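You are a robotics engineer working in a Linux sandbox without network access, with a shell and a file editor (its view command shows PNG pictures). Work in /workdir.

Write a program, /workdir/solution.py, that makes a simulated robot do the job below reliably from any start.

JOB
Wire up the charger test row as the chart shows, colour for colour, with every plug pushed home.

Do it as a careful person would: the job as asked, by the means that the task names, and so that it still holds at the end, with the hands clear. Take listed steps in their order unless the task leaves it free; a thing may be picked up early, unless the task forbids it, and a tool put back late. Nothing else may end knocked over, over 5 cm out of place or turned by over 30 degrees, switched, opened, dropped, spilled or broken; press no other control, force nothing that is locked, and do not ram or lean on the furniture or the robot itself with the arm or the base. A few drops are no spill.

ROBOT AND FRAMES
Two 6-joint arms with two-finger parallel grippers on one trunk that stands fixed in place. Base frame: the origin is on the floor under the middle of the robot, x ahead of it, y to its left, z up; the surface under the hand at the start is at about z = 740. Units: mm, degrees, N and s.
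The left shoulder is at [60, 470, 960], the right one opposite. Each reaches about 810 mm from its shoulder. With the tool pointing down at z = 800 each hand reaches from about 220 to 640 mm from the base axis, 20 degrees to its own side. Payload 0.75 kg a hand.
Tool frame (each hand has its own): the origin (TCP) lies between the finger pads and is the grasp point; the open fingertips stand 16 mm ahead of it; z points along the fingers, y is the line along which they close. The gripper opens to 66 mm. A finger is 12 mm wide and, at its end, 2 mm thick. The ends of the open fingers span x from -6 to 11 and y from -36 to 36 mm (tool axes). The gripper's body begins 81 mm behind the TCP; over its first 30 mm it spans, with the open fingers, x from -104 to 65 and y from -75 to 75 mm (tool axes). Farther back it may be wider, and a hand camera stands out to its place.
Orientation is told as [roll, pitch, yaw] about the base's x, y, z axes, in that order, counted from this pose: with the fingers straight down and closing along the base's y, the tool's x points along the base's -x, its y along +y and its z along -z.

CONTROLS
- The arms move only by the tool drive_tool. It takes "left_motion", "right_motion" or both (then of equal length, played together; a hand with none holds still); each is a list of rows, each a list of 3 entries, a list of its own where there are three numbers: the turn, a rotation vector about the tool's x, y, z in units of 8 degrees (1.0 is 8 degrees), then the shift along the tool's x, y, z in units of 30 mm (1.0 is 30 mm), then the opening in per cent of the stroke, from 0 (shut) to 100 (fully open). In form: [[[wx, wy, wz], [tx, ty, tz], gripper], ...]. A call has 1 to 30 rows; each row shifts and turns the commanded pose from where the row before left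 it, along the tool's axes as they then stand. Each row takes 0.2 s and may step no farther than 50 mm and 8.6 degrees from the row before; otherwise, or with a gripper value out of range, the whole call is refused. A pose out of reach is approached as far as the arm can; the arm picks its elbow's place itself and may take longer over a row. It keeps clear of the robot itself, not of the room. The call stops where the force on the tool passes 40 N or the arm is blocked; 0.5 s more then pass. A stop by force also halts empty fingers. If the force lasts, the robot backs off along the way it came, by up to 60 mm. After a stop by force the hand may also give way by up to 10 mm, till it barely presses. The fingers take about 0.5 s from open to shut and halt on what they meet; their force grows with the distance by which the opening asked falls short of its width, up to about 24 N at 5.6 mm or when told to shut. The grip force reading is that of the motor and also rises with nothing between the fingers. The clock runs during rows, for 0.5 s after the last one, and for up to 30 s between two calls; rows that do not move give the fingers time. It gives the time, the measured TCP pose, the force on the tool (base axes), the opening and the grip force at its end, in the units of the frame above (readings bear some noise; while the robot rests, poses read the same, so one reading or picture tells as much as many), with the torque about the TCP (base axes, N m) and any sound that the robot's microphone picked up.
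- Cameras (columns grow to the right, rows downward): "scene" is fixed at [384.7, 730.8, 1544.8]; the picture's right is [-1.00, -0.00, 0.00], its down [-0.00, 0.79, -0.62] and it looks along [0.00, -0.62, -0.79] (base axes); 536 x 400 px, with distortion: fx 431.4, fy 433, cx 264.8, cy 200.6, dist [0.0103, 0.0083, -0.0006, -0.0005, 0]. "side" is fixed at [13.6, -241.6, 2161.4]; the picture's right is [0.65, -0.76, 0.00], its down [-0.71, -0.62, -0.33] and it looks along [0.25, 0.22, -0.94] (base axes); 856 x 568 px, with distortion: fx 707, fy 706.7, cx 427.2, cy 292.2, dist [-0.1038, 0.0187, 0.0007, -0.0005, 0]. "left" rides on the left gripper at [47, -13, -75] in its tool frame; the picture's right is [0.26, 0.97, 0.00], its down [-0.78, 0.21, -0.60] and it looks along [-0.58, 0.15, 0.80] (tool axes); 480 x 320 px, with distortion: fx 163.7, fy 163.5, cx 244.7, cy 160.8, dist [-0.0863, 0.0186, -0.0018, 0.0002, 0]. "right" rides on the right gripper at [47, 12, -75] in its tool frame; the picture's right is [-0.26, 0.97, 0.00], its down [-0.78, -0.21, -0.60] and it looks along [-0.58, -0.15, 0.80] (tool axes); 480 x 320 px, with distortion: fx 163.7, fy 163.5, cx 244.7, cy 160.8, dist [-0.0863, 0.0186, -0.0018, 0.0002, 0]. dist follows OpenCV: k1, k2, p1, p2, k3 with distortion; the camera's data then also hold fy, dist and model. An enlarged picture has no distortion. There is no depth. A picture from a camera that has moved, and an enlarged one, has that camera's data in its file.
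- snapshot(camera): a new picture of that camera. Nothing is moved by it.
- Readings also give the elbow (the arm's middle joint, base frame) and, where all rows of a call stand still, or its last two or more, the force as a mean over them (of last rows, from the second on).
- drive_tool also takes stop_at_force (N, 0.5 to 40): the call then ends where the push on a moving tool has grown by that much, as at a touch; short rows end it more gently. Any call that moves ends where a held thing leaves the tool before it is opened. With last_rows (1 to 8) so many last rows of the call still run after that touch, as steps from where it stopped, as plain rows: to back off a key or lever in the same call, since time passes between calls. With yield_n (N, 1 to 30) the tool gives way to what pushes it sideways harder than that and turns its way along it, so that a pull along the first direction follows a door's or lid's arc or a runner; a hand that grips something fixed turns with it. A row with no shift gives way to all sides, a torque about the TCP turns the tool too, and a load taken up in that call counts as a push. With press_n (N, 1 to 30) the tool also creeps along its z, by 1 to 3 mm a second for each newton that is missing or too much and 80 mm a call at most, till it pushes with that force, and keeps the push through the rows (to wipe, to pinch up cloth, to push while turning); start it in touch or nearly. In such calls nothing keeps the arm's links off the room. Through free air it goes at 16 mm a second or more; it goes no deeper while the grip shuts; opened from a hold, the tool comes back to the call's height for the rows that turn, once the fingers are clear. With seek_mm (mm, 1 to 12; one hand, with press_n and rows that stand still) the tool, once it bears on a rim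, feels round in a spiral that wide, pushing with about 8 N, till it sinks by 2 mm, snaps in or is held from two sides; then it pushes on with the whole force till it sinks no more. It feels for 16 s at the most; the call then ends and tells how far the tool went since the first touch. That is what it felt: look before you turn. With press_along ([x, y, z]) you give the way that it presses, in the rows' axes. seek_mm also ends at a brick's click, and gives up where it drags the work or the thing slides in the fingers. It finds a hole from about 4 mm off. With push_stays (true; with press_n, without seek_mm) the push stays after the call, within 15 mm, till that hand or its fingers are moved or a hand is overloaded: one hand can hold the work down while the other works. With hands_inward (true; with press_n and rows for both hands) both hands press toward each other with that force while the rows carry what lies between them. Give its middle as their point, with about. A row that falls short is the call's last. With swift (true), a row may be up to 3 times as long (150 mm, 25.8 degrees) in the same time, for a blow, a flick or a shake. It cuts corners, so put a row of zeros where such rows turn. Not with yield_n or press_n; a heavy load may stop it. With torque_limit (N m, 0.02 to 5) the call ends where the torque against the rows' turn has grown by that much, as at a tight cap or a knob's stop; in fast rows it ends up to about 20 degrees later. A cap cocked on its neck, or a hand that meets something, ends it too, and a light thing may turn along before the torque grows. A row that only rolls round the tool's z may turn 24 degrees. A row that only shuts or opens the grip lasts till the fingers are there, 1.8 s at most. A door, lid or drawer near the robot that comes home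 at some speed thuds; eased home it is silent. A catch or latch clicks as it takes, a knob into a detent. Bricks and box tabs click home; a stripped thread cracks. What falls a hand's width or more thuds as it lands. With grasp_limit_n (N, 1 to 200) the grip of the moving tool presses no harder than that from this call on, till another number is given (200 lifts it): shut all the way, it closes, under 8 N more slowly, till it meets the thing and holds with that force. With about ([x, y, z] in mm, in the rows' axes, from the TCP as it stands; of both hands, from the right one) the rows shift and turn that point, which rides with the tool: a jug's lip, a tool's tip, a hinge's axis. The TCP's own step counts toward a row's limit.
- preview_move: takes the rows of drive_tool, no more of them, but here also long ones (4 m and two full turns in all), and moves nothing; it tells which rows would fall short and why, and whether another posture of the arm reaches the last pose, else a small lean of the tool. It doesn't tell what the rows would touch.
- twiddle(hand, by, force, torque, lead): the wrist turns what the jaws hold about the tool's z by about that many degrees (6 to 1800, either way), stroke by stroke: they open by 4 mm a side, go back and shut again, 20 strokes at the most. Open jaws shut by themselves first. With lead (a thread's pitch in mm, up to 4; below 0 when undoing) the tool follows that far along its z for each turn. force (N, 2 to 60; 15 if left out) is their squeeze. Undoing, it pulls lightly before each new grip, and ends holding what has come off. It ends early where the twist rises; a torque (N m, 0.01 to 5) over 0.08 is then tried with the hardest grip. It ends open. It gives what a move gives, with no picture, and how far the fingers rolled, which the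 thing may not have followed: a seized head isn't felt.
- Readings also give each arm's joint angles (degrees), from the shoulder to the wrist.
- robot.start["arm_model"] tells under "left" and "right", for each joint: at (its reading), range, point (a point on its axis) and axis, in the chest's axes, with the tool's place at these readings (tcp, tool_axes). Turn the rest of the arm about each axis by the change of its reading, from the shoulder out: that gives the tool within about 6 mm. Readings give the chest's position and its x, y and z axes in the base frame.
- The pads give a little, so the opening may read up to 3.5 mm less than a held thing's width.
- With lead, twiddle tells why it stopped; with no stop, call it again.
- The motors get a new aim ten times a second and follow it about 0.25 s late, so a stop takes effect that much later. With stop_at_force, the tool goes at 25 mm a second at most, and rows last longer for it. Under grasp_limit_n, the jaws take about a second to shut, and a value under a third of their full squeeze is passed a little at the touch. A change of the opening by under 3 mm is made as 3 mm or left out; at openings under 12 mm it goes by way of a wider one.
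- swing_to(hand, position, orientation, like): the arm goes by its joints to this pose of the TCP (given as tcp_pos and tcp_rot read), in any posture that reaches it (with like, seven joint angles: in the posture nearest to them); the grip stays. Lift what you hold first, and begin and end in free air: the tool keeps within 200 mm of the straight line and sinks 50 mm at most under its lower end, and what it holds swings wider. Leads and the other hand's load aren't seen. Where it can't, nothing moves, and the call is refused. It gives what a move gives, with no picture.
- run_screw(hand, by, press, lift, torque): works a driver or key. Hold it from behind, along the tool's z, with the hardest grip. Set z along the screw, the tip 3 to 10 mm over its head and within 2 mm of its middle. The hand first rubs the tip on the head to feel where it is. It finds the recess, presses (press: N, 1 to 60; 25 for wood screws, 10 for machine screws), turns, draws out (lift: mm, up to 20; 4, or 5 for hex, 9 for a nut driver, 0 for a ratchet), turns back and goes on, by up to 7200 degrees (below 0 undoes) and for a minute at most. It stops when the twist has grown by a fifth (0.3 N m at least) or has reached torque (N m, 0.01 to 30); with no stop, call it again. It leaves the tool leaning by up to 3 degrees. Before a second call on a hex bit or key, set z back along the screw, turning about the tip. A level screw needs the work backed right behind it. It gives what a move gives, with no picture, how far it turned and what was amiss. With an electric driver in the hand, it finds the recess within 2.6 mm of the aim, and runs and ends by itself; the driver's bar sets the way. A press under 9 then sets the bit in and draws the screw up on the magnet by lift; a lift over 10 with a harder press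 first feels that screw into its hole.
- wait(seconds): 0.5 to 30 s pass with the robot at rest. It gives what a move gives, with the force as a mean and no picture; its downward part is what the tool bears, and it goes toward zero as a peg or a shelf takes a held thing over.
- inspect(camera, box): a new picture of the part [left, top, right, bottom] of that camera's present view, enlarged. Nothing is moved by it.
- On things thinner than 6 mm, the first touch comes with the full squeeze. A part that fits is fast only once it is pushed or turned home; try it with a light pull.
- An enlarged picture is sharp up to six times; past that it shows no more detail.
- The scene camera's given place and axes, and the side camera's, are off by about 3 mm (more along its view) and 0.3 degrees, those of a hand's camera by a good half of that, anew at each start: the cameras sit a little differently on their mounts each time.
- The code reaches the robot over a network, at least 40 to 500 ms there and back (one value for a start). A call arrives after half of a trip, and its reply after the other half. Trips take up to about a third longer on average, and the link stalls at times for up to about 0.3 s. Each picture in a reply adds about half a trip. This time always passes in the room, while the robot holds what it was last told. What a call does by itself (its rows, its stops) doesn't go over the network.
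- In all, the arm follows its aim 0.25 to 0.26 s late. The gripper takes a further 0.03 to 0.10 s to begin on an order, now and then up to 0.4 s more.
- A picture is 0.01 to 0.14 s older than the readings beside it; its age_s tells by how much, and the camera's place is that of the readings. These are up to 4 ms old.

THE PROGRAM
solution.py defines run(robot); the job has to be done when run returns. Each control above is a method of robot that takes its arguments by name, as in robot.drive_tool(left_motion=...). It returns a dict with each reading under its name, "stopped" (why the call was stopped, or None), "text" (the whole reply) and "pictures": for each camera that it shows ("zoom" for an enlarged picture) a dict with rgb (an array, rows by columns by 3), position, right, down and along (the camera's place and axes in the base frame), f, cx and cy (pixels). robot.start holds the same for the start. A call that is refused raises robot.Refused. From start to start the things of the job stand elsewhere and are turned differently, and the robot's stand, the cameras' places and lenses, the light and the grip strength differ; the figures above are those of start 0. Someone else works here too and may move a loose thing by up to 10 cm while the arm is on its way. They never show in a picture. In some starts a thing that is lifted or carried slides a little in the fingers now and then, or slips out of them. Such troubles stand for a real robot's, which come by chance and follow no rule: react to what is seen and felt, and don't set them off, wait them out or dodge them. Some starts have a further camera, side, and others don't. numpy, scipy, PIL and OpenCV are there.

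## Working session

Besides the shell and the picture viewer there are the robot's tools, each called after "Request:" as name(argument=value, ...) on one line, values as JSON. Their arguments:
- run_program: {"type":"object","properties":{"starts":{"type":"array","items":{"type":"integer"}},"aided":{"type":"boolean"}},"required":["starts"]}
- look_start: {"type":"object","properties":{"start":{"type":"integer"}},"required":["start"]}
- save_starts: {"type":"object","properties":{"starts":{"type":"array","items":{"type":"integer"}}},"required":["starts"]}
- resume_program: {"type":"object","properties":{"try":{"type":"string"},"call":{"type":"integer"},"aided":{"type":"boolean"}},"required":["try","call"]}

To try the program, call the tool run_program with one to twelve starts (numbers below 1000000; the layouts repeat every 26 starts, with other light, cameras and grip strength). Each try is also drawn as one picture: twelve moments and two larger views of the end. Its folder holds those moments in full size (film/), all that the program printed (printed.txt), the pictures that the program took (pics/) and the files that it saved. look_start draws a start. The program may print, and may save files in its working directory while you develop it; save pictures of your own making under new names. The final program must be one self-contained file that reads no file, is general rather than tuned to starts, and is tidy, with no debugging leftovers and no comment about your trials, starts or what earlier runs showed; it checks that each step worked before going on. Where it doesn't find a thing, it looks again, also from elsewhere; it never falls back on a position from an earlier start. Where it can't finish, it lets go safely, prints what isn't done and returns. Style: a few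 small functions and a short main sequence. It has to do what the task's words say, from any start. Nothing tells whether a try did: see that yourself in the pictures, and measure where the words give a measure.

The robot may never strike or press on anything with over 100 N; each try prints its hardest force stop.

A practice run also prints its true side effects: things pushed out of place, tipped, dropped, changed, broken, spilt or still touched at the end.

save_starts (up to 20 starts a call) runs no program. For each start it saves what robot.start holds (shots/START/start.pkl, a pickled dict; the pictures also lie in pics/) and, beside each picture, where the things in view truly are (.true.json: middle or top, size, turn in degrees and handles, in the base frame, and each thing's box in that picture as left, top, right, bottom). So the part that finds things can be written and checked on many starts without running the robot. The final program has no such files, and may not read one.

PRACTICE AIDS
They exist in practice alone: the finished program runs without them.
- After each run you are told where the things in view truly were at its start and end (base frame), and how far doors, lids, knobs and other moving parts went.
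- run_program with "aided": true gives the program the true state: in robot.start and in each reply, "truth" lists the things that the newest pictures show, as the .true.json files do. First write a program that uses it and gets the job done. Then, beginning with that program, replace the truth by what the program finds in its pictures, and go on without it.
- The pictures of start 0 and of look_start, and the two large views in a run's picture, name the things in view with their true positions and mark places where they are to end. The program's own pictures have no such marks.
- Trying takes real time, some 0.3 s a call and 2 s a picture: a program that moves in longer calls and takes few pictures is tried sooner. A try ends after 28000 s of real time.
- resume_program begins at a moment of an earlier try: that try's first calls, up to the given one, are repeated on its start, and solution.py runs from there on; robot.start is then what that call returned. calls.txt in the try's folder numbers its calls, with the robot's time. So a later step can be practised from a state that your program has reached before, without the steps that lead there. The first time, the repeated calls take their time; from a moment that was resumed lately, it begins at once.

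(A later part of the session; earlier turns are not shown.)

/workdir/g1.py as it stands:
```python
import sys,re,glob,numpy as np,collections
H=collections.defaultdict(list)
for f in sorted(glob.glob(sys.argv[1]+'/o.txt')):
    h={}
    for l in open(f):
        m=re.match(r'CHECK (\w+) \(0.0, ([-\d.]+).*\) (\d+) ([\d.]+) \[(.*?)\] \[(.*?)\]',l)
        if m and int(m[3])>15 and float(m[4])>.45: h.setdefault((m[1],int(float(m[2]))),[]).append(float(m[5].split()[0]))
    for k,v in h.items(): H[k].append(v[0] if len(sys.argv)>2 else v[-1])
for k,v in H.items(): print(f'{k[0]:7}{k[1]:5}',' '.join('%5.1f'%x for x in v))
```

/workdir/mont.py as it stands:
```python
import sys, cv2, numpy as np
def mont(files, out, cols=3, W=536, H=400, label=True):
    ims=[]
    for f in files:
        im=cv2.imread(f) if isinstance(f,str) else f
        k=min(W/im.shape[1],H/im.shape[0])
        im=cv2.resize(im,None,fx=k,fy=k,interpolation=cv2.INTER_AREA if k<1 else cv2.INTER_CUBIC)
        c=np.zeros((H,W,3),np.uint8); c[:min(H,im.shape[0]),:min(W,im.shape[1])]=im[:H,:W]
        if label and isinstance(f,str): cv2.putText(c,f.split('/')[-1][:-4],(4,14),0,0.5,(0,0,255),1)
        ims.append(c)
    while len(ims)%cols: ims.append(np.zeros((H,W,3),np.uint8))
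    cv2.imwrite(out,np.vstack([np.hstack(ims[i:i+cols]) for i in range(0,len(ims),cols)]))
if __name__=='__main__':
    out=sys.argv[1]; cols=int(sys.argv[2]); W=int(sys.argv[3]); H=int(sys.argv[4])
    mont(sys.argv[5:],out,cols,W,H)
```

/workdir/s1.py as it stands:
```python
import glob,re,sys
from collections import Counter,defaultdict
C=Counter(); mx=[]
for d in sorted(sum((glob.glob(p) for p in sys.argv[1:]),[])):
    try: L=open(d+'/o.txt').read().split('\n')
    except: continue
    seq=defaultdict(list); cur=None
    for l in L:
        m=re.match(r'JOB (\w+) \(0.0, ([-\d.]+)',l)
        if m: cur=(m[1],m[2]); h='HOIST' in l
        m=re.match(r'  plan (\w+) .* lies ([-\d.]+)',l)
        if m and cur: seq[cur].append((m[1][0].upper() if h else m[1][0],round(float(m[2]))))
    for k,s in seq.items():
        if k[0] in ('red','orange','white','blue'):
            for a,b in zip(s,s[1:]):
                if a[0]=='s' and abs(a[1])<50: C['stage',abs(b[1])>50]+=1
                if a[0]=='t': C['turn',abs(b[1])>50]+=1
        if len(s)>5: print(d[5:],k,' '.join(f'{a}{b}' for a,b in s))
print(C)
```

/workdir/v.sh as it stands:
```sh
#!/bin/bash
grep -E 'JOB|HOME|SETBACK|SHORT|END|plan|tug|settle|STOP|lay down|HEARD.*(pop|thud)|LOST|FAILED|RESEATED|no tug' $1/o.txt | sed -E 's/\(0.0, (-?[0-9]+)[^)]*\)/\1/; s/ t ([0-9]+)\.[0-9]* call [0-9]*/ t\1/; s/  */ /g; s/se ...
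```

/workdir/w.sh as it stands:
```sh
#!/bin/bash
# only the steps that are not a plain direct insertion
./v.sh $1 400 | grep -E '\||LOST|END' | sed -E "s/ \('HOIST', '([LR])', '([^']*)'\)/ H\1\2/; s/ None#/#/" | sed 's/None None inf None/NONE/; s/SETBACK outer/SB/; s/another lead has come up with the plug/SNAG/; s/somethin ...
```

Request:
run_program(starts=[106,114,122,123,124,125,126,127,128,129,130,131])

```text
start 106: the program ran to its end; ended at 4671 s after 3128 calls; force stops 15, the hardest at 40 N; side effects: none; picture: runs/042_start106/film.png
truly, at the start (base frame, mm): red lead middle [425.0, 189.0, 743.0]; red plug middle [472.0, 345.0, 746.0], turned -16.0 degrees; red plug middle [386.0, 31.0, 746.0], turned 169.0 degrees; yellow lead middle [260.0, -217.0, 743.0]; yellow plug middle [330.0, -64.0, 746.0], turned -25.0 degrees; yellow plug middle [190.0, -369.0, 746.0], turned 155.0 degrees; green lead middle [371.0, -4.0, 742.0]; green plug middle [419.0, 308.0, 746.0], turned -8.0 degrees; green plug middle [334.0, -318.0, 746.0], turned 172.0 degrees; black lead middle [347.0, -25.0, 743.0]; black plug middle [360.0, 173.0, 746.0], turned -4.0 degrees; black plug middle [334.0, -224.0, 746.0], turned 176.0 degrees; blue lead middle [247.0, 103.0, 742.0]; blue plug middle [282.0, 417.0, 746.0], turned -7.0 degrees; blue plug middle [212.0, -210.0, 746.0], turned 174.0 degrees; white lead middle [315.0, 165.0, 743.0]
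truly, at the end (base frame, mm): red lead middle [413.0, 270.0, 759.0]; red plug middle [502.0, 319.0, 770.0], turned -96.0 degrees; red plug middle [489.0, 195.0, 774.0], turned -97.0 degrees; yellow lead middle [392.0, 81.0, 768.0]; yellow plug middle [485.0, 154.0, 774.0], turned 160.0 degrees; yellow plug middle [469.0, 3.0, 770.0], turned -97.0 degrees; green lead middle [395.0, -67.0, 759.0]; green plug middle [436.0, -314.0, 770.0], turned -99.0 degrees; green plug middle [481.0, 115.0, 774.0], turned -96.0 degrees; black lead middle [407.0, -51.0, 768.0]; black plug middle [456.0, -123.0, 773.0], turned -153.0 degrees; black plug middle [477.0, 75.0, 774.0], turned -141.0 degrees; blue lead middle [354.0, 65.0, 761.0]; blue plug middle [497.0, 265.0, 808.0], turned -96.0 degrees; blue plug middle [451.0, -163.0, 775.0], turned -97.0 degrees; white lead middle [379.0, -108.0, 769.0]

start 114: the program ran to its end; ended at 2805 s after 1639 calls; force stops 5, the hardest at 40 N; side effects: none; picture: runs/042_start114/film.png
truly, at the start (base frame, mm): red lead middle [441.0, 304.0, 743.0]; red plug middle [474.0, 463.0, 746.0], turned -12.0 degrees; red plug middle [408.0, 144.0, 746.0], turned 168.0 degrees; yellow lead middle [254.0, -107.0, 743.0]; yellow plug middle [315.0, 50.0, 746.0], turned -19.0 degrees; yellow plug middle [186.0, -261.0, 746.0], turned 155.0 degrees; green lead middle [332.0, 65.0, 743.0]; green plug middle [409.0, 371.0, 746.0], turned -14.0 degrees; green plug middle [256.0, -241.0, 746.0], turned 166.0 degrees; black lead middle [346.0, 135.0, 743.0]; black plug middle [360.0, 330.0, 746.0], turned -10.0 degrees; black plug middle [328.0, -61.0, 746.0], turned 164.0 degrees; blue lead middle [254.0,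 145.0, 742.0]; blue plug middle [298.0, 457.0, 746.0], turned -8.0 degrees; blue plug middle [209.0, -167.0, 746.0], turned 172.0 degrees; white lead middle [322.0, 352.0, 743.0]
truly, at the end (base frame, mm): red lead middle [409.0, 357.0, 765.0]; red plug middle [502.0, 419.0, 770.0], turned -95.0 degrees; red plug middle [489.0, 294.0, 774.0], turned -46.0 degrees; yellow lead middle [394.0, 187.0, 759.0]; yellow plug middle [469.0, 102.0, 770.0], turned -96.0 degrees; yellow plug middle [485.0, 255.0, 774.0], turned -96.0 degrees; green lead middle [368.0, 37.0, 757.0]; green plug middle [481.0, 215.0, 774.0], turned -79.0 degrees; green plug middle [436.0, -213.0, 770.0], turned 83.0 degrees; black lead middle [373.0, 86.0, 754.0]; black plug middle [455.0, -24.0, 773.0], turned -96.0 degrees; black plug middle [477.0, 175.0, 774.0], turned -96.0 degrees; blue lead middle [353.0, 162.0, 761.0]; blue plug middle [496.0, 365.0, 807.0], turned -95.0 degrees; blue plug middle [451.0, -64.0, 774.0], turned -96.0 degrees; white lead middle [376.0, -14.0, 771.0]

start 122: the program ran to its end; ended at 2176 s after 1369 calls; force stops 0; side effects: none; picture: runs/042_start122/film.png
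truly, at the start (base frame, mm): red lead middle [445.0, 126.0, 743.0]; red plug middle [453.0, 289.0, 746.0], turned -3.0 degrees; red plug middle [437.0, -37.0, 746.0], turned 177.0 degrees; yellow lead middle [372.0, -254.0, 743.0]; yellow plug middle [329.0, -91.0, 746.0], turned 14.0 degrees; yellow plug middle [412.0, -417.0, 746.0], turned -166.0 degrees; green lead middle [276.0, 36.0, 742.0]; green plug middle [308.0, 348.0, 746.0], turned 1.0 degrees; green plug middle [249.0, -277.0, 746.0], turned 175.0 degrees; black lead middle [340.0, 87.0, 744.0]; black plug middle [381.0, 280.0, 746.0], turned -6.0 degrees; black plug middle [268.0, -97.0, 746.0], turned 156.0 degrees; blue lead middle [296.0, -28.0, 743.0]; blue plug middle [275.0, 284.0, 746.0], turned -5.0 degrees; blue plug middle [314.0, -341.0, 746.0], turned -175.0 degrees; white lead middle [331.0, 164.0, 743.0]
truly, at the end (base frame, mm): red lead middle [413.0, 268.0, 760.0]; red plug middle [489.0, 194.0, 774.0], turned -95.0 degrees; red plug middle [502.0, 319.0, 771.0], turned -96.0 degrees; yellow lead middle [394.0, 88.0, 759.0]; yellow plug middle [485.0, 155.0, 774.0], turned -96.0 degrees; yellow plug middle [469.0, 3.0, 770.0], turned -96.0 degrees; green lead middle [336.0, -83.0, 752.0]; green plug middle [481.0, 115.0, 774.0], turned -95.0 degrees; green plug middle [435.0, -313.0, 770.0], turned -97.0 degrees; black lead middle [372.0, -14.0, 757.0]; black plug middle [456.0, -123.0, 774.0], turned -97.0 degrees; black plug middle [477.0, 75.0, 774.0], turned -95.0 degrees; blue lead middle [355.0, 63.0, 761.0]; blue plug middle [451.0, -164.0, 774.0], turned -97.0 degrees; blue plug middle [496.0, 265.0, 808.0], turned -96.0 degrees; white lead middle [376.0, -116.0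, 769.0]

start 123: the program ran to its end; ended at 2006 s after 1288 calls; force stops 0; side effects: none; picture: runs/042_start123/film.png
truly, at the start (base frame, mm): red lead middle [500.0, 148.0, 743.0]; red plug middle [546.0, 304.0, 746.0], turned -16.0 degrees; red plug middle [453.0, -9.0, 746.0], turned 164.0 degrees; yellow lead middle [443.0, -343.0, 743.0]; yellow plug middle [423.0, -176.0, 746.0], turned 7.0 degrees; yellow plug middle [463.0, -510.0, 746.0], turned -173.0 degrees; green lead middle [356.0, -177.0, 742.0]; green plug middle [330.0, 136.0, 746.0], turned 5.0 degrees; green plug middle [375.0, -492.0, 746.0], turned -176.0 degrees; black lead middle [485.0, -57.0, 743.0]; black plug middle [523.0, 138.0, 746.0], turned -16.0 degrees; black plug middle [461.0, -254.0, 746.0], turned 174.0 degrees; blue lead middle [300.0, 89.0, 742.0]; blue plug middle [326.0, 403.0, 746.0], turned -5.0 degrees; blue plug middle [274.0, -225.0, 746.0], turned 175.0 degrees; white lead middle [405.0, 216.0, 743.0]
truly, at the end (base frame, mm): red lead middle [463.0, 219.0, 759.0]; red plug middle [552.0, 269.0, 770.0], turned -95.0 degrees; red plug middle [539.0, 145.0, 774.0], turned -96.0 degrees; yellow lead middle [446.0, 41.0, 756.0]; yellow plug middle [535.0, 105.0, 775.0], turned -97.0 degrees; yellow plug middle [519.0, -47.0, 770.0], turned -96.0 degrees; green lead middle [383.0, -139.0, 752.0]; green plug middle [485.0, -363.0, 771.0], turned -97.0 degrees; green plug middle [531.0, 65.0, 774.0], turned -95.0 degrees; black lead middle [422.0, -66.0, 756.0]; black plug middle [506.0, -174.0, 774.0], turned -95.0 degrees; black plug middle [526.0, 25.0, 774.0], turned -93.0 degrees; blue lead middle [404.0, 12.0, 762.0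]; blue plug middle [547.0, 215.0, 808.0], turned -96.0 degrees; blue plug middle [501.0, -213.0, 774.0], turned -97.0 degrees; white lead middle [425.0, -166.0, 772.0]

start 124: the program ran to its end; ended at 2218 s after 1457 calls; force stops 5, the hardest at 40 N; side effects: none; picture: runs/042_start124/film.png
truly, at the start (base frame, mm): red lead middle [491.0, 114.0, 743.0]; red plug middle [532.0, 272.0, 746.0], turned -15.0 degrees; red plug middle [450.0, -44.0, 746.0], turned 165.0 degrees; yellow lead middle [335.0, -321.0, 743.0]; yellow plug middle [331.0, -153.0, 746.0], turned 4.0 degrees; yellow plug middle [322.0, -488.0, 746.0], turned 172.0 degrees; green lead middle [375.0, -251.0, 742.0]; green plug middle [348.0, 63.0, 746.0], turned 5.0 degrees; green plug middle [403.0, -565.0, 746.0], turned -175.0 degrees; black lead middle [413.0, -26.0, 743.0]; black plug middle [444.0, 170.0, 746.0], turned -9.0 degrees; black plug middle [393.0, -223.0, 746.0], turned 179.0 degrees; blue lead middle [289.0, -45.0, 742.0]; blue plug middle [312.0, 269.0, 746.0], turned -4.0 degrees; blue plug middle [267.0, -360.0, 746.0], turned 176.0 degrees; white lead middle [365.0, 80.0, 743.0]
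truly, at the end (base frame, mm): red lead middle [463.0, 169.0, 759.0]; red plug middle [552.0, 219.0, 770.0], turned -96.0 degrees; red plug middle [539.0, 94.0, 774.0], turned -95.0 degrees; yellow lead middle [445.0, -9.0, 757.0]; yellow plug middle [535.0, 54.0, 774.0], turned -95.0 degrees; yellow plug middle [519.0, -97.0, 770.0], turned -96.0 degrees; green lead middle [386.0, -187.0, 752.0]; green plug middle [486.0, -413.0, 770.0], turned -97.0 degrees; green plug middle [531.0, 16.0, 774.0], turned -98.0 degrees; black lead middle [423.0, -114.0, 756.0]; black plug middle [506.0, -224.0, 774.0], turned -96.0 degrees; black plug middle [527.0, -25.0, 774.0], turned -95.0 degrees; blue lead middle [403.0, -40.0, 762.0]; blue plug middle [546.0, 165.0, 808.0], turned -95.0 degrees; blue plug middle [501.0, -263.0, 774.0], turned -97.0 degrees; white lead middle [424.0, -216.0, 771.0]

start 125: the program ran to its end; ended at 3488 s after 1971 calls; force stops 4, the hardest at 40 N; side effects: none; picture: runs/042_start125/film.png
truly, at the start (base frame, mm): red lead middle [456.0, 271.0, 743.0]; red plug middle [461.0, 434.0, 746.0], turned -2.0 degrees; red plug middle [450.0, 107.0, 746.0], turned 175.0 degrees; yellow lead middle [315.0, -208.0, 743.0]; yellow plug middle [325.0, -40.0, 746.0], turned -4.0 degrees; yellow plug middle [305.0, -376.0, 746.0], turned 176.0 degrees; green lead middle [257.0, -51.0, 742.0]; green plug middle [265.0, 264.0, 746.0], turned -1.0 degrees; green plug middle [250.0, -367.0, 746.0], turned 179.0 degrees; black lead middle [425.0, 50.0, 743.0]; black plug middle [446.0, 247.0, 746.0], turned -8.0 degrees; black plug middle [404.0, -148.0, 746.0], turned 174.0 degrees; blue lead middle [219.0, 27.0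, 742.0]; blue plug middle [246.0, 341.0, 746.0], turned -5.0 degrees; blue plug middle [192.0, -287.0, 746.0], turned 175.0 degrees; white lead middle [306.0, 240.0, 743.0]
truly, at the end (base frame, mm): red lead middle [413.0, 318.0, 757.0]; red plug middle [489.0, 245.0, 774.0], turned -96.0 degrees; red plug middle [502.0, 369.0, 770.0], turned -96.0 degrees; yellow lead middle [394.0, 138.0, 758.0]; yellow plug middle [469.0, 53.0, 770.0], turned -96.0 degrees; yellow plug middle [485.0, 205.0, 774.0], turned -96.0 degrees; green lead middle [336.0, -32.0, 752.0]; green plug middle [436.0, -263.0, 771.0], turned -98.0 degrees; green plug middle [481.0, 165.0, 774.0], turned -95.0 degrees; black lead middle [372.0, 36.0, 757.0]; black plug middle [455.0, -73.0, 774.0], turned -98.0 degrees; black plug middle [477.0, 125.0, 774.0], turned -95.0 degrees; blue lead middle [353.0, 115.0, 762.0]; blue plug middle [451.0, -113.0, 775.0], turned -97.0 degrees; blue plug middle [496.0, 315.0, 808.0], turned -96.0 degrees; white lead middle [375.0, -61.0, 771.0]

start 126: the program ran to its end; ended at 2800 s after 1812 calls; force stops 11, the hardest at 40 N; side effects: none; picture: runs/042_start126/film.png
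truly, at the start (base frame, mm): red lead middle [542.0, 280.0, 743.0]; red plug middle [546.0, 443.0, 746.0], turned -2.0 degrees; red plug middle [537.0, 118.0, 746.0], turned 178.0 degrees; yellow lead middle [417.0, -151.0, 745.0]; yellow plug middle [423.0, 16.0, 747.0], turned 3.0 degrees; yellow plug middle [407.0, -319.0, 746.0], turned 178.0 degrees; green lead middle [452.0, 107.0, 746.0]; green plug middle [499.0, 418.0, 746.0], turned -10.0 degrees; green plug middle [408.0, -202.0, 747.0], turned 165.0 degrees; black lead middle [451.0, 39.0, 744.0]; black plug middle [508.0, 227.0, 746.0], turned -23.0 degrees; black plug middle [402.0, -152.0, 748.0], turned 164.0 degrees; blue lead middle [431.0, 188.0, 743.0]; blue plug middle [409.0, 501.0, 746.0], turned 4.0 degrees; blue plug middle [460.0, -124.0, 746.0], turned 179.0 degrees; white lead middle [437.0, 266.0, 744.0]
truly, at the end (base frame, mm): red lead middle [512.0, 369.0, 758.0]; red plug middle [589.0, 295.0, 773.0], turned -96.0 degrees; red plug middle [602.0, 419.0, 770.0], turned -96.0 degrees; yellow lead middle [494.0, 191.0, 765.0]; yellow plug middle [569.0, 103.0, 770.0], turned -82.0 degrees; yellow plug middle [585.0, 255.0, 774.0], turned -96.0 degrees; green lead middle [434.0, 12.0, 753.0]; green plug middle [536.0, -213.0, 770.0], turned -97.0 degrees; green plug middle [580.0, 215.0, 774.0], turned -95.0 degrees; black lead middle [475.0, 81.0, 755.0]; black plug middle [555.0, -23.0, 774.0], turned -98.0 degrees; black plug middle [576.0, 175.0, 774.0], turned -96.0 degrees; blue lead middle [454.0, 165.0, 762.0]; blue plug middle [596.0, 365.0, 808.0], turned 86.0 degrees; blue plug middle [551.0, -64.0, 773.0], turned 84.0 degrees; white lead middle [478.0, -15.0, 772.0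]

start 127: the program ran to its end; ended at 2405 s after 1514 calls; force stops 4, the hardest at 40 N; side effects: none; picture: runs/042_start127/film.png
truly, at the start (base frame, mm): red lead middle [511.0, 122.0, 743.0]; red plug middle [535.0, 284.0, 746.0], turned -8.0 degrees; red plug middle [487.0, -39.0, 746.0], turned 172.0 degrees; yellow lead middle [433.0, -348.0, 743.0]; yellow plug middle [488.0, -189.0, 746.0], turned -19.0 degrees; yellow plug middle [378.0, -507.0, 746.0], turned 161.0 degrees; green lead middle [360.0, -108.0, 742.0]; green plug middle [416.0, 201.0, 746.0], turned -9.0 degrees; green plug middle [309.0, -419.0, 746.0], turned 170.0 degrees; black lead middle [366.0, 50.0, 744.0]; black plug middle [358.0, 248.0, 746.0], turned 4.0 degrees; black plug middle [362.0, -149.0, 746.0], turned 176.0 degrees; blue lead middle [288.0, 72.0, 742.0]; blue plug middle [305.0, 387.0, 746.0], turned -3.0 degrees; blue plug middle [271.0, -243.0, 746.0], turned 177.0 degrees; white lead middle [398.0, 208.0, 743.0]
truly, at the end (base frame, mm): red lead middle [463.0, 218.0, 760.0]; red plug middle [552.0, 269.0, 770.0], turned -96.0 degrees; red plug middle [539.0, 144.0, 775.0], turned -95.0 degrees; yellow lead middle [444.0, 38.0, 756.0]; yellow plug middle [519.0, -47.0, 770.0], turned -96.0 degrees; yellow plug middle [535.0, 105.0, 774.0], turned -95.0 degrees; green lead middle [385.0, -140.0, 751.0]; green plug middle [486.0, -364.0, 770.0], turned -96.0 degrees; green plug middle [531.0, 65.0, 774.0], turned -96.0 degrees; black lead middle [423.0, -68.0, 759.0]; black plug middle [506.0, -174.0, 774.0], turned -96.0 degrees; black plug middle [526.0, 25.0, 775.0], turned -96.0 degrees; blue lead middle [403.0,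 12.0, 761.0]; blue plug middle [547.0, 215.0, 808.0], turned -96.0 degrees; blue plug middle [501.0, -213.0, 774.0], turned -97.0 degrees; white lead middle [427.0, -165.0, 767.0]

start 128: the program ran to its end; ended at 2772 s after 1846 calls; force stops 15, the hardest at 40 N; side effects: none; picture: runs/042_start128/film.png
truly, at the start (base frame, mm): red lead middle [484.0, 160.0, 743.0]; red plug middle [513.0, 320.0, 746.0], turned -8.0 degrees; red plug middle [452.0, 0.0, 746.0], turned 169.0 degrees; yellow lead middle [342.0, -262.0, 743.0]; yellow plug middle [345.0, -94.0, 746.0], turned -1.0 degrees; yellow plug middle [339.0, -430.0, 746.0], turned 179.0 degrees; green lead middle [303.0, -147.0, 743.0]; green plug middle [316.0, 167.0, 747.0], turned 0.0 degrees; green plug middle [289.0, -462.0, 746.0], turned 178.0 degrees; black lead middle [453.0, -82.0, 743.0]; black plug middle [503.0, 110.0, 746.0], turned -13.0 degrees; black plug middle [405.0, -275.0, 746.0], turned 166.0 degrees; blue lead middle [315.0, 72.0, 743.0]; blue plug middle [377.0, 380.0, 746.0], turned -11.0 degrees; blue plug middle [258.0, -234.0, 746.0], turned 178.0 degrees; white lead middle [430.0, 254.0, 743.0]
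truly, at the end (base frame, mm): red lead middle [463.0, 218.0, 756.0]; red plug middle [539.0, 145.0, 774.0], turned -96.0 degrees; red plug middle [552.0, 269.0, 770.0], turned -96.0 degrees; yellow lead middle [443.0, 40.0, 760.0]; yellow plug middle [535.0, 105.0, 774.0], turned -96.0 degrees; yellow plug middle [519.0, -46.0, 770.0], turned -100.0 degrees; green lead middle [385.0, -139.0, 752.0]; green plug middle [531.0, 65.0, 774.0], turned -96.0 degrees; green plug middle [486.0, -363.0, 770.0], turned -97.0 degrees; black lead middle [422.0, -65.0, 756.0]; black plug middle [506.0, -174.0, 774.0], turned -96.0 degrees; black plug middle [527.0, 25.0, 774.0], turned -95.0 degrees; blue lead middle [416.0, 24.0, 760.0]; blue plug middle [501.0, -214.0, 775.0], turned -96.0 degrees; blue plug middle [546.0, 215.0, 808.0], turned -94.0 degrees; white lead middle [425.0, -165.0, 774.0]

start 129: the program ran to its end; ended at 2757 s after 1880 calls; force stops 22, the hardest at 40 N; side effects: none; picture: runs/042_start129/film.png
truly, at the start (base frame, mm): red lead middle [471.0, 219.0, 744.0]; red plug middle [486.0, 381.0, 746.0], turned 0.0 degrees; red plug middle [430.0, 62.0, 746.0], turned 160.0 degrees; yellow lead middle [365.0, -228.0, 743.0]; yellow plug middle [367.0, -60.0, 746.0], turned -1.0 degrees; yellow plug middle [363.0, -396.0, 746.0], turned 179.0 degrees; green lead middle [332.0, 6.0, 742.0]; green plug middle [352.0, 321.0, 746.0], turned -3.0 degrees; green plug middle [313.0, -309.0, 746.0], turned 177.0 degrees; black lead middle [501.0, 6.0, 743.0]; black plug middle [523.0, 203.0, 746.0], turned -7.0 degrees; black plug middle [473.0, -190.0, 746.0], turned 172.0 degrees; blue lead middle [267.0, 38.0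, 742.0]; blue plug middle [304.0, 351.0, 746.0], turned -7.0 degrees; blue plug middle [229.0, -275.0, 746.0], turned 173.0 degrees; white lead middle [460.0, 130.0, 743.0]
truly, at the end (base frame, mm): red lead middle [463.0, 269.0, 758.0]; red plug middle [552.0, 319.0, 770.0], turned -96.0 degrees; red plug middle [539.0, 194.0, 774.0], turned -96.0 degrees; yellow lead middle [500.0, 82.0, 779.0]; yellow plug middle [519.0, 4.0, 770.0], turned -99.0 degrees; yellow plug middle [535.0, 155.0, 774.0], turned -96.0 degrees; green lead middle [385.0, -87.0, 752.0]; green plug middle [531.0, 115.0, 774.0], turned -96.0 degrees; green plug middle [486.0, -313.0, 770.0], turned -98.0 degrees; black lead middle [423.0, -11.0, 767.0]; black plug middle [527.0, 75.0, 774.0], turned 143.0 degrees; black plug middle [506.0, -124.0, 774.0], turned 128.0 degrees; blue lead middle [404.0, 63.0, 761.0]; blue plug middle [546.0, 265.0, 807.0], turned -96.0 degrees; blue plug middle [501.0, -164.0, 774.0], turned -96.0 degrees; white lead middle [427.0, -112.0, 773.0]

start 130: the program ran to its end; ended at 2091 s after 1432 calls; force stops 13, the hardest at 40 N; side effects: none; picture: runs/042_start130/film.png
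truly, at the start (base frame, mm): red lead middle [474.0, 213.0, 743.0]; red plug middle [488.0, 375.0, 746.0], turned -5.0 degrees; red plug middle [459.0, 50.0, 746.0], turned 175.0 degrees; yellow lead middle [306.0, -99.0, 743.0]; yellow plug middle [274.0, 66.0, 746.0], turned 13.0 degrees; yellow plug middle [325.0, -266.0, 746.0], turned -176.0 degrees; green lead middle [345.0, -122.0, 742.0]; green plug middle [332.0, 194.0, 746.0], turned 2.0 degrees; green plug middle [358.0, -437.0, 746.0], turned -178.0 degrees; black lead middle [440.0, -62.0, 743.0]; black plug middle [418.0, 134.0, 746.0], turned 5.0 degrees; black plug middle [493.0, -252.0, 746.0], turned -157.0 degrees; blue lead middle [303.0, 128.0, 742.0]; blue plug middle [340.0, 442.0, 746.0], turned -7.0 degrees; blue plug middle [267.0, -185.0, 746.0], turned 173.0 degrees; white lead middle [355.0, 158.0, 744.0]
truly, at the end (base frame, mm): red lead middle [462.0, 269.0, 760.0]; red plug middle [539.0, 195.0, 774.0], turned -96.0 degrees; red plug middle [552.0, 319.0, 771.0], turned -96.0 degrees; yellow lead middle [443.0, 91.0, 759.0]; yellow plug middle [519.0, 4.0, 770.0], turned -100.0 degrees; yellow plug middle [535.0, 155.0, 774.0], turned -95.0 degrees; green lead middle [385.0, -88.0, 752.0]; green plug middle [531.0, 115.0, 774.0], turned -96.0 degrees; green plug middle [486.0, -313.0, 770.0], turned -97.0 degrees; black lead middle [423.0, -22.0, 755.0]; black plug middle [506.0, -124.0, 774.0], turned -96.0 degrees; black plug middle [527.0, 75.0, 774.0], turned -95.0 degrees; blue lead middle [404.0, 64.0, 762.0]; blue plug middle [546.0, 265.0, 808.0], turned -96.0 degrees; blue plug middle [501.0, -164.0, 775.0], turned -96.0 degrees; white lead middle [424.0, -120.0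, 769.0]

start 131: the program ran to its end; ended at 4195 s after 2256 calls; force stops 10, the hardest at 50 N; side effects: none; picture: runs/042_start131/film.png
truly, at the start (base frame, mm): red lead middle [395.0, 172.0, 743.0]; red plug middle [397.0, 336.0, 746.0], turned 3.0 degrees; red plug middle [384.0, 9.0, 746.0], turned 176.0 degrees; yellow lead middle [303.0, -255.0, 743.0]; yellow plug middle [324.0, -88.0, 746.0], turned -13.0 degrees; yellow plug middle [288.0, -423.0, 746.0], turned 174.0 degrees; green lead middle [268.0, -107.0, 742.0]; green plug middle [281.0, 208.0, 746.0], turned -2.0 degrees; green plug middle [256.0, -423.0, 746.0], turned 178.0 degrees; black lead middle [355.0, 34.0, 743.0]; black plug middle [361.0, 231.0, 747.0], turned 6.0 degrees; black plug middle [344.0, -164.0, 746.0], turned 179.0 degrees; blue lead middle [320.0, 33.0, 742.0]; blue plug middle [318.0, 348.0, 746.0], turned 0.0 degrees; blue plug middle [323.0, -282.0, 746.0], turned -180.0 degrees; white lead middle [387.0, 244.0, 743.0]
truly, at the end (base frame, mm): red lead middle [412.0, 267.0, 756.0]; red plug middle [489.0, 195.0, 773.0], turned -96.0 degrees; red plug middle [501.0, 318.0, 769.0], turned -94.0 degrees; yellow lead middle [395.0, 86.0, 757.0]; yellow plug middle [469.0, 3.0, 770.0], turned -96.0 degrees; yellow plug middle [485.0, 155.0, 774.0], turned -96.0 degrees; green lead middle [334.0, -88.0, 752.0]; green plug middle [481.0, 115.0, 774.0], turned -95.0 degrees; green plug middle [436.0, -313.0, 770.0], turned -97.0 degrees; black lead middle [373.0, -14.0, 755.0]; black plug middle [456.0, -124.0, 774.0], turned -96.0 degrees; black plug middle [477.0, 75.0, 774.0], turned -95.0 degrees; blue lead middle [389.0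, 30.0, 771.0]; blue plug middle [496.0, 265.0, 808.0], turned -95.0 degrees; blue plug middle [451.0, -163.0, 774.0], turned 82.0 degrees; white lead middle [374.0, -118.0, 774.0]
```

```bash
cd /workdir; for r in runs/042_*; do echo $r $(grep -h END $r/o.txt) $(grep -c JOB $r/o.txt) jobs $(grep -c FAILED $r/o.txt) failed $(grep -c INLAND $r/o.txt) inland $(grep -c BESIDE $r/o.txt) beside; cat $r/printed.txt | head -3; done; python3 g1.py 'runs/042*'; grep -h "^row" runs/042_start12[2-5]/o.txt | cut -c1-110
```

```text
runs/042_start106 END 14 {} real 2645.0942692756653 72 jobs 1 failed 3 inland 0 beside
runs/042_start114 END 14 {} real 1494.2048008441925 27 jobs 0 failed 0 inland 0 beside
runs/042_start122 END 14 {} real 1270.3859181404114 22 jobs 0 failed 0 inland 0 beside
runs/042_start123 END 14 {} real 1201.5906629562378 23 jobs 0 failed 0 inland 0 beside
runs/042_start124 END 14 {} real 1260.564727306366 24 jobs 1 failed 0 inland 0 beside
runs/042_start125 END 14 {} real 1777.3819711208344 28 jobs 1 failed 0 inland 0 beside
runs/042_start126 END 14 {} real 1669.0116803646088 28 jobs 0 failed 0 inland 0 beside
runs/042_start127 END 14 {} real 1356.4729435443878 24 jobs 0 failed 0 inland 0 beside
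runs/042_start128 END 14 {} real 1651.4535665512085 29 jobs 1 failed 0 inland 0 beside
runs/042_start129 END 14 {} real 1608.1644921302795 28 jobs 0 failed 1 inland 0 beside
runs/042_start130 END 14 {} real 1247.147227525711 24 jobs 0 failed 0 inland 0 beside
runs/042_start131 END 14 {} real 2209.3672881126404 35 jobs 0 failed 0 inland 0 beside
orange  -346   0.2   0.2   0.2   0.3   0.5  -0.6   0.1   0.3   0.2   0.1   0.2   0.2
white   -179  -0.5  -0.3  -0.1  -0.1  -0.1  -0.8   0.2  -0.1  -0.6   0.1  -0.2  -0.4
orange  -219   0.2   0.3   0.1   0.1   0.3   0.2   0.4   0.1  -0.2   0.0   0.1  -0.2
yellow    27  -0.7   0.0   0.4   0.3   0.1   0.2   0.2   0.2  -0.1  -1.0  -0.7   0.3
white    -27  -0.3   0.2  -0.0   0.1  -0.3  -0.5   0.2  -0.1  -0.3  -0.2   0.2   0.0
red      219  -0.0  -0.6  -0.1   0.4   0.2  -0.1  -0.5   0.4  -0.3   0.2   0.3  -0.3
yellow   179  -0.1  -0.3  -0.3   0.2  -0.1  -0.1  -0.5  -0.1  -0.1  -0.1  -0.2  -0.1
red      346   0.3  -0.1  -0.4   0.3  -0.2  -0.7  -0.3  -0.1  -0.1  -0.2  -0.1  -1.2
black    -99  -0.2  -0.4   0.0  -0.1   0.2  -0.3   0.0  -0.1  -0.5  -0.1  -0.1  -0.1
black     99   0.0  -0.1  -0.0  -0.4  -0.3  -0.6  -0.6   0.1   0.3   0.4   0.3  -0.3
green   -292  -0.3  -0.3  -0.5  -0.3  -0.1  -0.5  -0.3  -0.2  -0.3  -0.4  -0.3  -0.3
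blue    -139  -0.0   0.2   0.2   0.3   0.1   0.1  -0.1   0.2   0.5   0.4   0.3   0.2
green    139  -0.2  -0.2  -0.2  -0.2  -0.5  -0.0  -0.2  -0.1   0.1   0.4   0.3  -0.4
blue     292   0.6   0.1   0.3   0.4   0.4   0.7   0.5   0.3   0.6   0.7   0.5   0.5
row scene 1.1965235471725464 [483.8 -34.8 740. ] [ 0.  0. -5.]
row right 0.6005379557609558 [469.3 -28.5 740. ] [ 0.  0. -5.]
row left 0.7767680883407593 [490.8 -12.8 740. ] [ 0.  0. -5.]
row side 0.7091288566589355 [485.3 -25.1 740. ] [ 0.   0.  -6.5]
row scene 0.9542540311813354 [520.2 -78.1 740. ] [ 0.  0. -5.]
row right 0.4801217317581177 [530.7 -68.  740. ] [ 0.   0.  -6.5]
row left 0.7091060876846313 [540.3 -73.9 740. ] [ 0.  0. -2.]
row side 1.160366415977478 [532.4 -81.7 740. ] [ 0.  0. -5.]
row scene 0.5990097522735596 [ 520.3 -137.3  740. ] [ 0.   0.  -6.5]
row right 0.3878355622291565 [610.4 -50.9 740. ] [ 0.  0. -5.]
row left 0.5235684514045715 [ 515.4 -122.9  740. ] [ 0.  0. -8.]
row side 0.9175993204116821 [ 531.9 -123.5  740. ] [ 0.   0.  -6.5]
row scene 0.5202767848968506 [480.2  24.6 740. ] [  0.   0. -14.]
row right 0.6342578530311584 [482.1  35.6 740. ] [ 0.   0.  -6.5]
row left 0.473066508769989 [216.5 331.  740. ] [ 0.  0. 19.]
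row side 1.0208799839019775 [478.2  23.5 740. ] [ 0.   0.  -6.5]
```

```bash
cd /workdir && python3 s1.py 'runs/042*' | cut -c1-220; ./w.sh runs/042_start106 170 | tail -42
```

```text
042_start106 ('orange', '-219.5') S-1 I1 i0 i0 s0 s-6 i0
042_start106 ('black', '99.5') S1 S3 S-1 s0 I-2 i-39
042_start106 ('black', '-99.5') S0 S0 S0 S10 s3 s4 i0
042_start131 ('blue', '-139.5') S3 t-66 t-60 t-60 s-59 t-60 t-63 S0 T-86 i0 s1
Counter({('stage', False): 11, ('turn', True): 4, ('turn', False): 3, ('stage', True): 1})
yellow 27 [-8 -140 -90]#0 t693|NONE|tug [-71 -23 12] R 0 by [-135 -36 0]
yellow 27 [-48 -117 -10]#1 t771|ins R r -11|HOME
yellow 179 False#1 t843|tug [-164 -17 24] R 3 by [84 -84 0]
yellow 179 [-231 -61 110]#2 t942|stg R r 10 cl 17 0|SB SNAG
yellow 179 False#3 t983|tug [-188 -116 -18] R 0 by [60 0 0]
yellow 179 [-203 -96 120]#4 t1092|stg R r 23 cl 6 0|lay [-120 60 60]
yellow 179 [-141 65 40]#5 t1139|ins L r 9|HOME
white -179 [-196 326 100] HL[-91 -205 -70]#0 t1249|stg L|lay [-140 -100 -60]
black 99 [-162 -217 -60] HR[-193 225 110]#0 t1677|stg R cl 11 0|SB SNAG
black -99 [-146 159 70] HL[-62 -145 -70]#0 t1762|stg L cl 11 0|SB SNAG
black 99 [-165 -218 -60] HR[-193 225 110]#1 t1842|stg R cl 12 0|tug [-188 -174 -60] R 0 by [80 0 0]|F|
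black 99 [-162 -221 -60] HR[-187 183 100]#2 t1863|stg R cl 11 0|tug [-186 -174 -60] R 2 by [70 121 0]
black -99 [-141 200 30] HL[-112 -183 -80]#1 t1925|stg L cl 2 0|tug [-158 -51 -48] R 0 by [69 40 0]
black -99 [-144 210 40] HL[-112 -203 -80]#2 t2009|stg L|lay [-100 -80 -60]
black -99 [-100 -74 -30] HL[-112 -183 -80]#3 t2115|stg L r 10 cl 3 0|lay [-160 -100 -60]
black 99 [-225 208 140]#3 t2223|stg L|lay [-180 260 90]
black -99 [-110 -16 -90]#4 t2319|stg L|SB SNAG
black -99 [-105 -20 -80]#5 t2401|stg L|lay [-140 -0 -30]
black 99 [-141 -1 -40] HR[-105 189 90]#4 t2498|ins R|POP|F|HOME
LOST black 99 None
black 99 [-21 126 40]#5 t2721|ins L r -38|settle 0|HOME
green 139 [-106 -312 -60] HR[-135 201 90]#0 t2957|stg R cl 1 0|POP|lay [-180 120 90]
LOST orange -219 None
green 139 [-189 114 140] HR[-120 201 90]#1 t3177|stg R r -8|lay [-160 140 60]
green 139 False#2 t3407|tug [-167 80 -84] L 0 by [-30 -51 0]|F|
green 139 False#3 t3518|tug [-164 33 -90] L 0 by [-15 -57 0]
green 139 False#4 t3612|tug [-180 56 -90] L 0 by [15 -57 0]|SB MISS
green 139 [-175 99 50]#5 t3696|ins L r -10 cl 6 0|HOME
blue -139 [-246 -210 -90]#0 t3859|stg R|lay [-180 -140 -30]
LOST orange -346 -1
LOST yellow 179 -1
yellow 179 [-14 180 1]#6 t4069|ins L|F|F|F|F|F|RESEATED
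orange -346 [-14 -344 -4]#1 t4104|ins R|F|RESEATED
LOST orange -346 -1
orange -346 [-14 -344 -2]#2 t4149|ins R r 5|POP|lay [-100 -360 -30]
LOST yellow 27 -1
yellow 27 [-14 27 -0]#2 t4202|stg L r 10|F|F|F|F|F|F|RESEATED
orange -346 [-13 -219 0] HR[-55 -441 -70]#3 t4246|ins R|POP|HOME
orange -219 [-237 -141 140]#3 t4345|ins R|FAILED|lay [-100 -320 -30]
orange -219 [-141 -254 50]#4 t4500|stg R|lay [-140 -340 -30]
orange -219 [-169 -306 40]#5 t4551|stg R r -6|lay [-160 -200 0]
END 14 {} real 2645
```

```bash
cd /workdir && grep -n -E "CHECK red \(0.0, 346|LOST|RESEATED|HEARD.*pop" runs/042_start131/o.txt | cut -c1-130; ./w.sh runs/042_start131 170 | tail -22; grep -n -B3 -A6 "50 N\|at 5[0-9] N" runs/042_start131/o.txt | cut -c1-160 | head -20
```

```text
1530:  HEARD pop left 3109.4
1547:CHECK red (0.0, 346.0, 29.9) 47 0.89 [-0.79 -0.28  1.08] [ 5.6 -0.7  0.1]
2030:CHECK red (0.0, 346.0, 29.9) 52 0.96 [-0.91 -0.36  1.23] [8.8 0.5 0.7]
2033:CHECK red (0.0, 346.0, 29.9) 47 0.76 [-1.04 -0.08  0.12] [ 8.3 -0.5  0.3]
2034:LOST red (0.0, 346.0, 29.9) -1.0
2054:RESEATED red (0.0, 346.0, 29.9)
2057:CHECK red (0.0, 346.0, 29.9) 52 0.98 [-1.2  -0.98  1.63] [-6.9 -0.1  2.8]
black -99 [-68 -210 -60]#0 t1386|ins R|settle 0|HOME
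white -27 [-159 96 -100] HR[-59 21 80]#0 t1558|stg R cl 4 0|lay [-100 -60 90]
white -27 [-98 -53 90]#1 t1705|ins R cl 3 3|settle 0|F||lay [-100 -20 0]
white -179 [-98 -282 -70]#0 t2000|stg R cl 5 0|lay [-100 -180 0]
blue -139 [-200 358 100] HL[-135 -202 -90]#0 t2224|stg L|lay [-100 0 0]
blue -139 [-93 3 10]#1 t2373|turn L 2 r -66|lay [-180 100 60] tw 32
blue -139 [-162 100 60]#2 t2494|turn L 5 r -59|STOP L the|SB MISS
blue -139 [-158 95 70]#3 t2614|turn L 4 r -60|SB MISS
blue -139 [-144 92 60]#4 t2742|stg L r -58 cl 9 0|tug [-159 62 72] L 0 by [-57 -15 0]
blue -139 [-169 83 50]#5 t2960|turn L 6 r -60|lay [-180 140 60] tw 35
blue -139 [-175 145 60]#6 t3014|turn L 7 r -62|lay [-180 80 30] tw 29
blue -139 [-13 292 0] HL[-168 -193 -100]#7 t3084|stg L cl 1 0|POP|lay [-180 -100 -60]
green -292 [-182 -418 -90]#0 t3208|ins R|settle 0|HOME
blue -139 [-68 399 120] HL[-135 -202 -90]#8 t3466|turn L 5 r -85|lay [-120 0 90] tw -78
blue 292 [-105 -33 -10] HR[-135 222 90]#1 t3586|stg R r -36|lay [-200 40 90] tw 41
blue 292 [-193 27 170]#2 t3721|turn R 4 r 80|lay [-160 180 30] tw 67
blue 292 [-165 185 50]#3 t3879|ins L r 25|HOME
blue -139 [-198 -61 70]#9 t3957|ins R cl 13 11|tug [-156 -129 30] R 1 by [42 -42 0]
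blue -139 [-218 -173 170]#10 t4002|stg R|settle -2|HOME
LOST red 346 -1
red 346 [-14 345 0]#1 t4130|stg L r 8|F|F|F|F|F|F|F|F|F|RESEATED
END 14 {} real 2209
2046-STOP left stopped in row 1 (left hand): the force on the tool passed its limit at 40 N (the readings are from after the stop); the commanded pose is now th
2047-STOP left stopped in row 4 (left hand): the force on the tool passed its limit at 44 N (the readings are from after the stop); the commanded pose is now th
2048-STOP left stopped in row 5 (left hand): the force on the tool passed its limit at 44 N (the readings are from after the stop); the commanded pose is now th
2049:STOP left stopped in row 4 (left hand): the force on the tool passed its limit at 50 N (the readings are from after the stop); the commanded pose is now th
2050-STOP left stopped in row 6 (left hand): the force on the tool passed its limit at 45 N (the readings are from after the stop); the commanded pose is now th
2051-STOP left stopped in row 4 (left hand): the force on the tool passed its limit at 49 N (the readings are from after the stop); the commanded pose is now th
2052-STOP left stopped in row 6 (left hand): the force on the tool passed its limit at 48 N (the readings are from after the stop); the commanded pose is now th
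2053:STOP left stopped in row 5 (left hand): the force on the tool passed its limit at 50 N (the readings are from after the stop); the commanded pose is now th
2054-RESEATED red (0.0, 346.0, 29.9)
2055-  look [-22.   319.    48.95] left
2056-    [d541]
2057-CHECK red (0.0, 346.0, 29.9) 52 0.98 [-1.2  -0.98  1.63] [-6.9 -0.1  2.8]
2058-CHECK blue (0.0, 292.0, 68.0) 51 0.91 [ 0.52 -0.81 -1.06] [-3.4  0.6 -0. ]
2059-  look [-22.  159.5  33.9] left
```

```bash
cd /workdir && python3 mont.py m.png 3 640 230 $(for s in 106 114 122 123 124 125 126 127 128 129 130 131; do f=runs/042_start$s/end_side.jpg; [ -f $f ] || f=runs/042_start$s/end_scene.jpg; echo $f; done)
```

```text
(no output)
```

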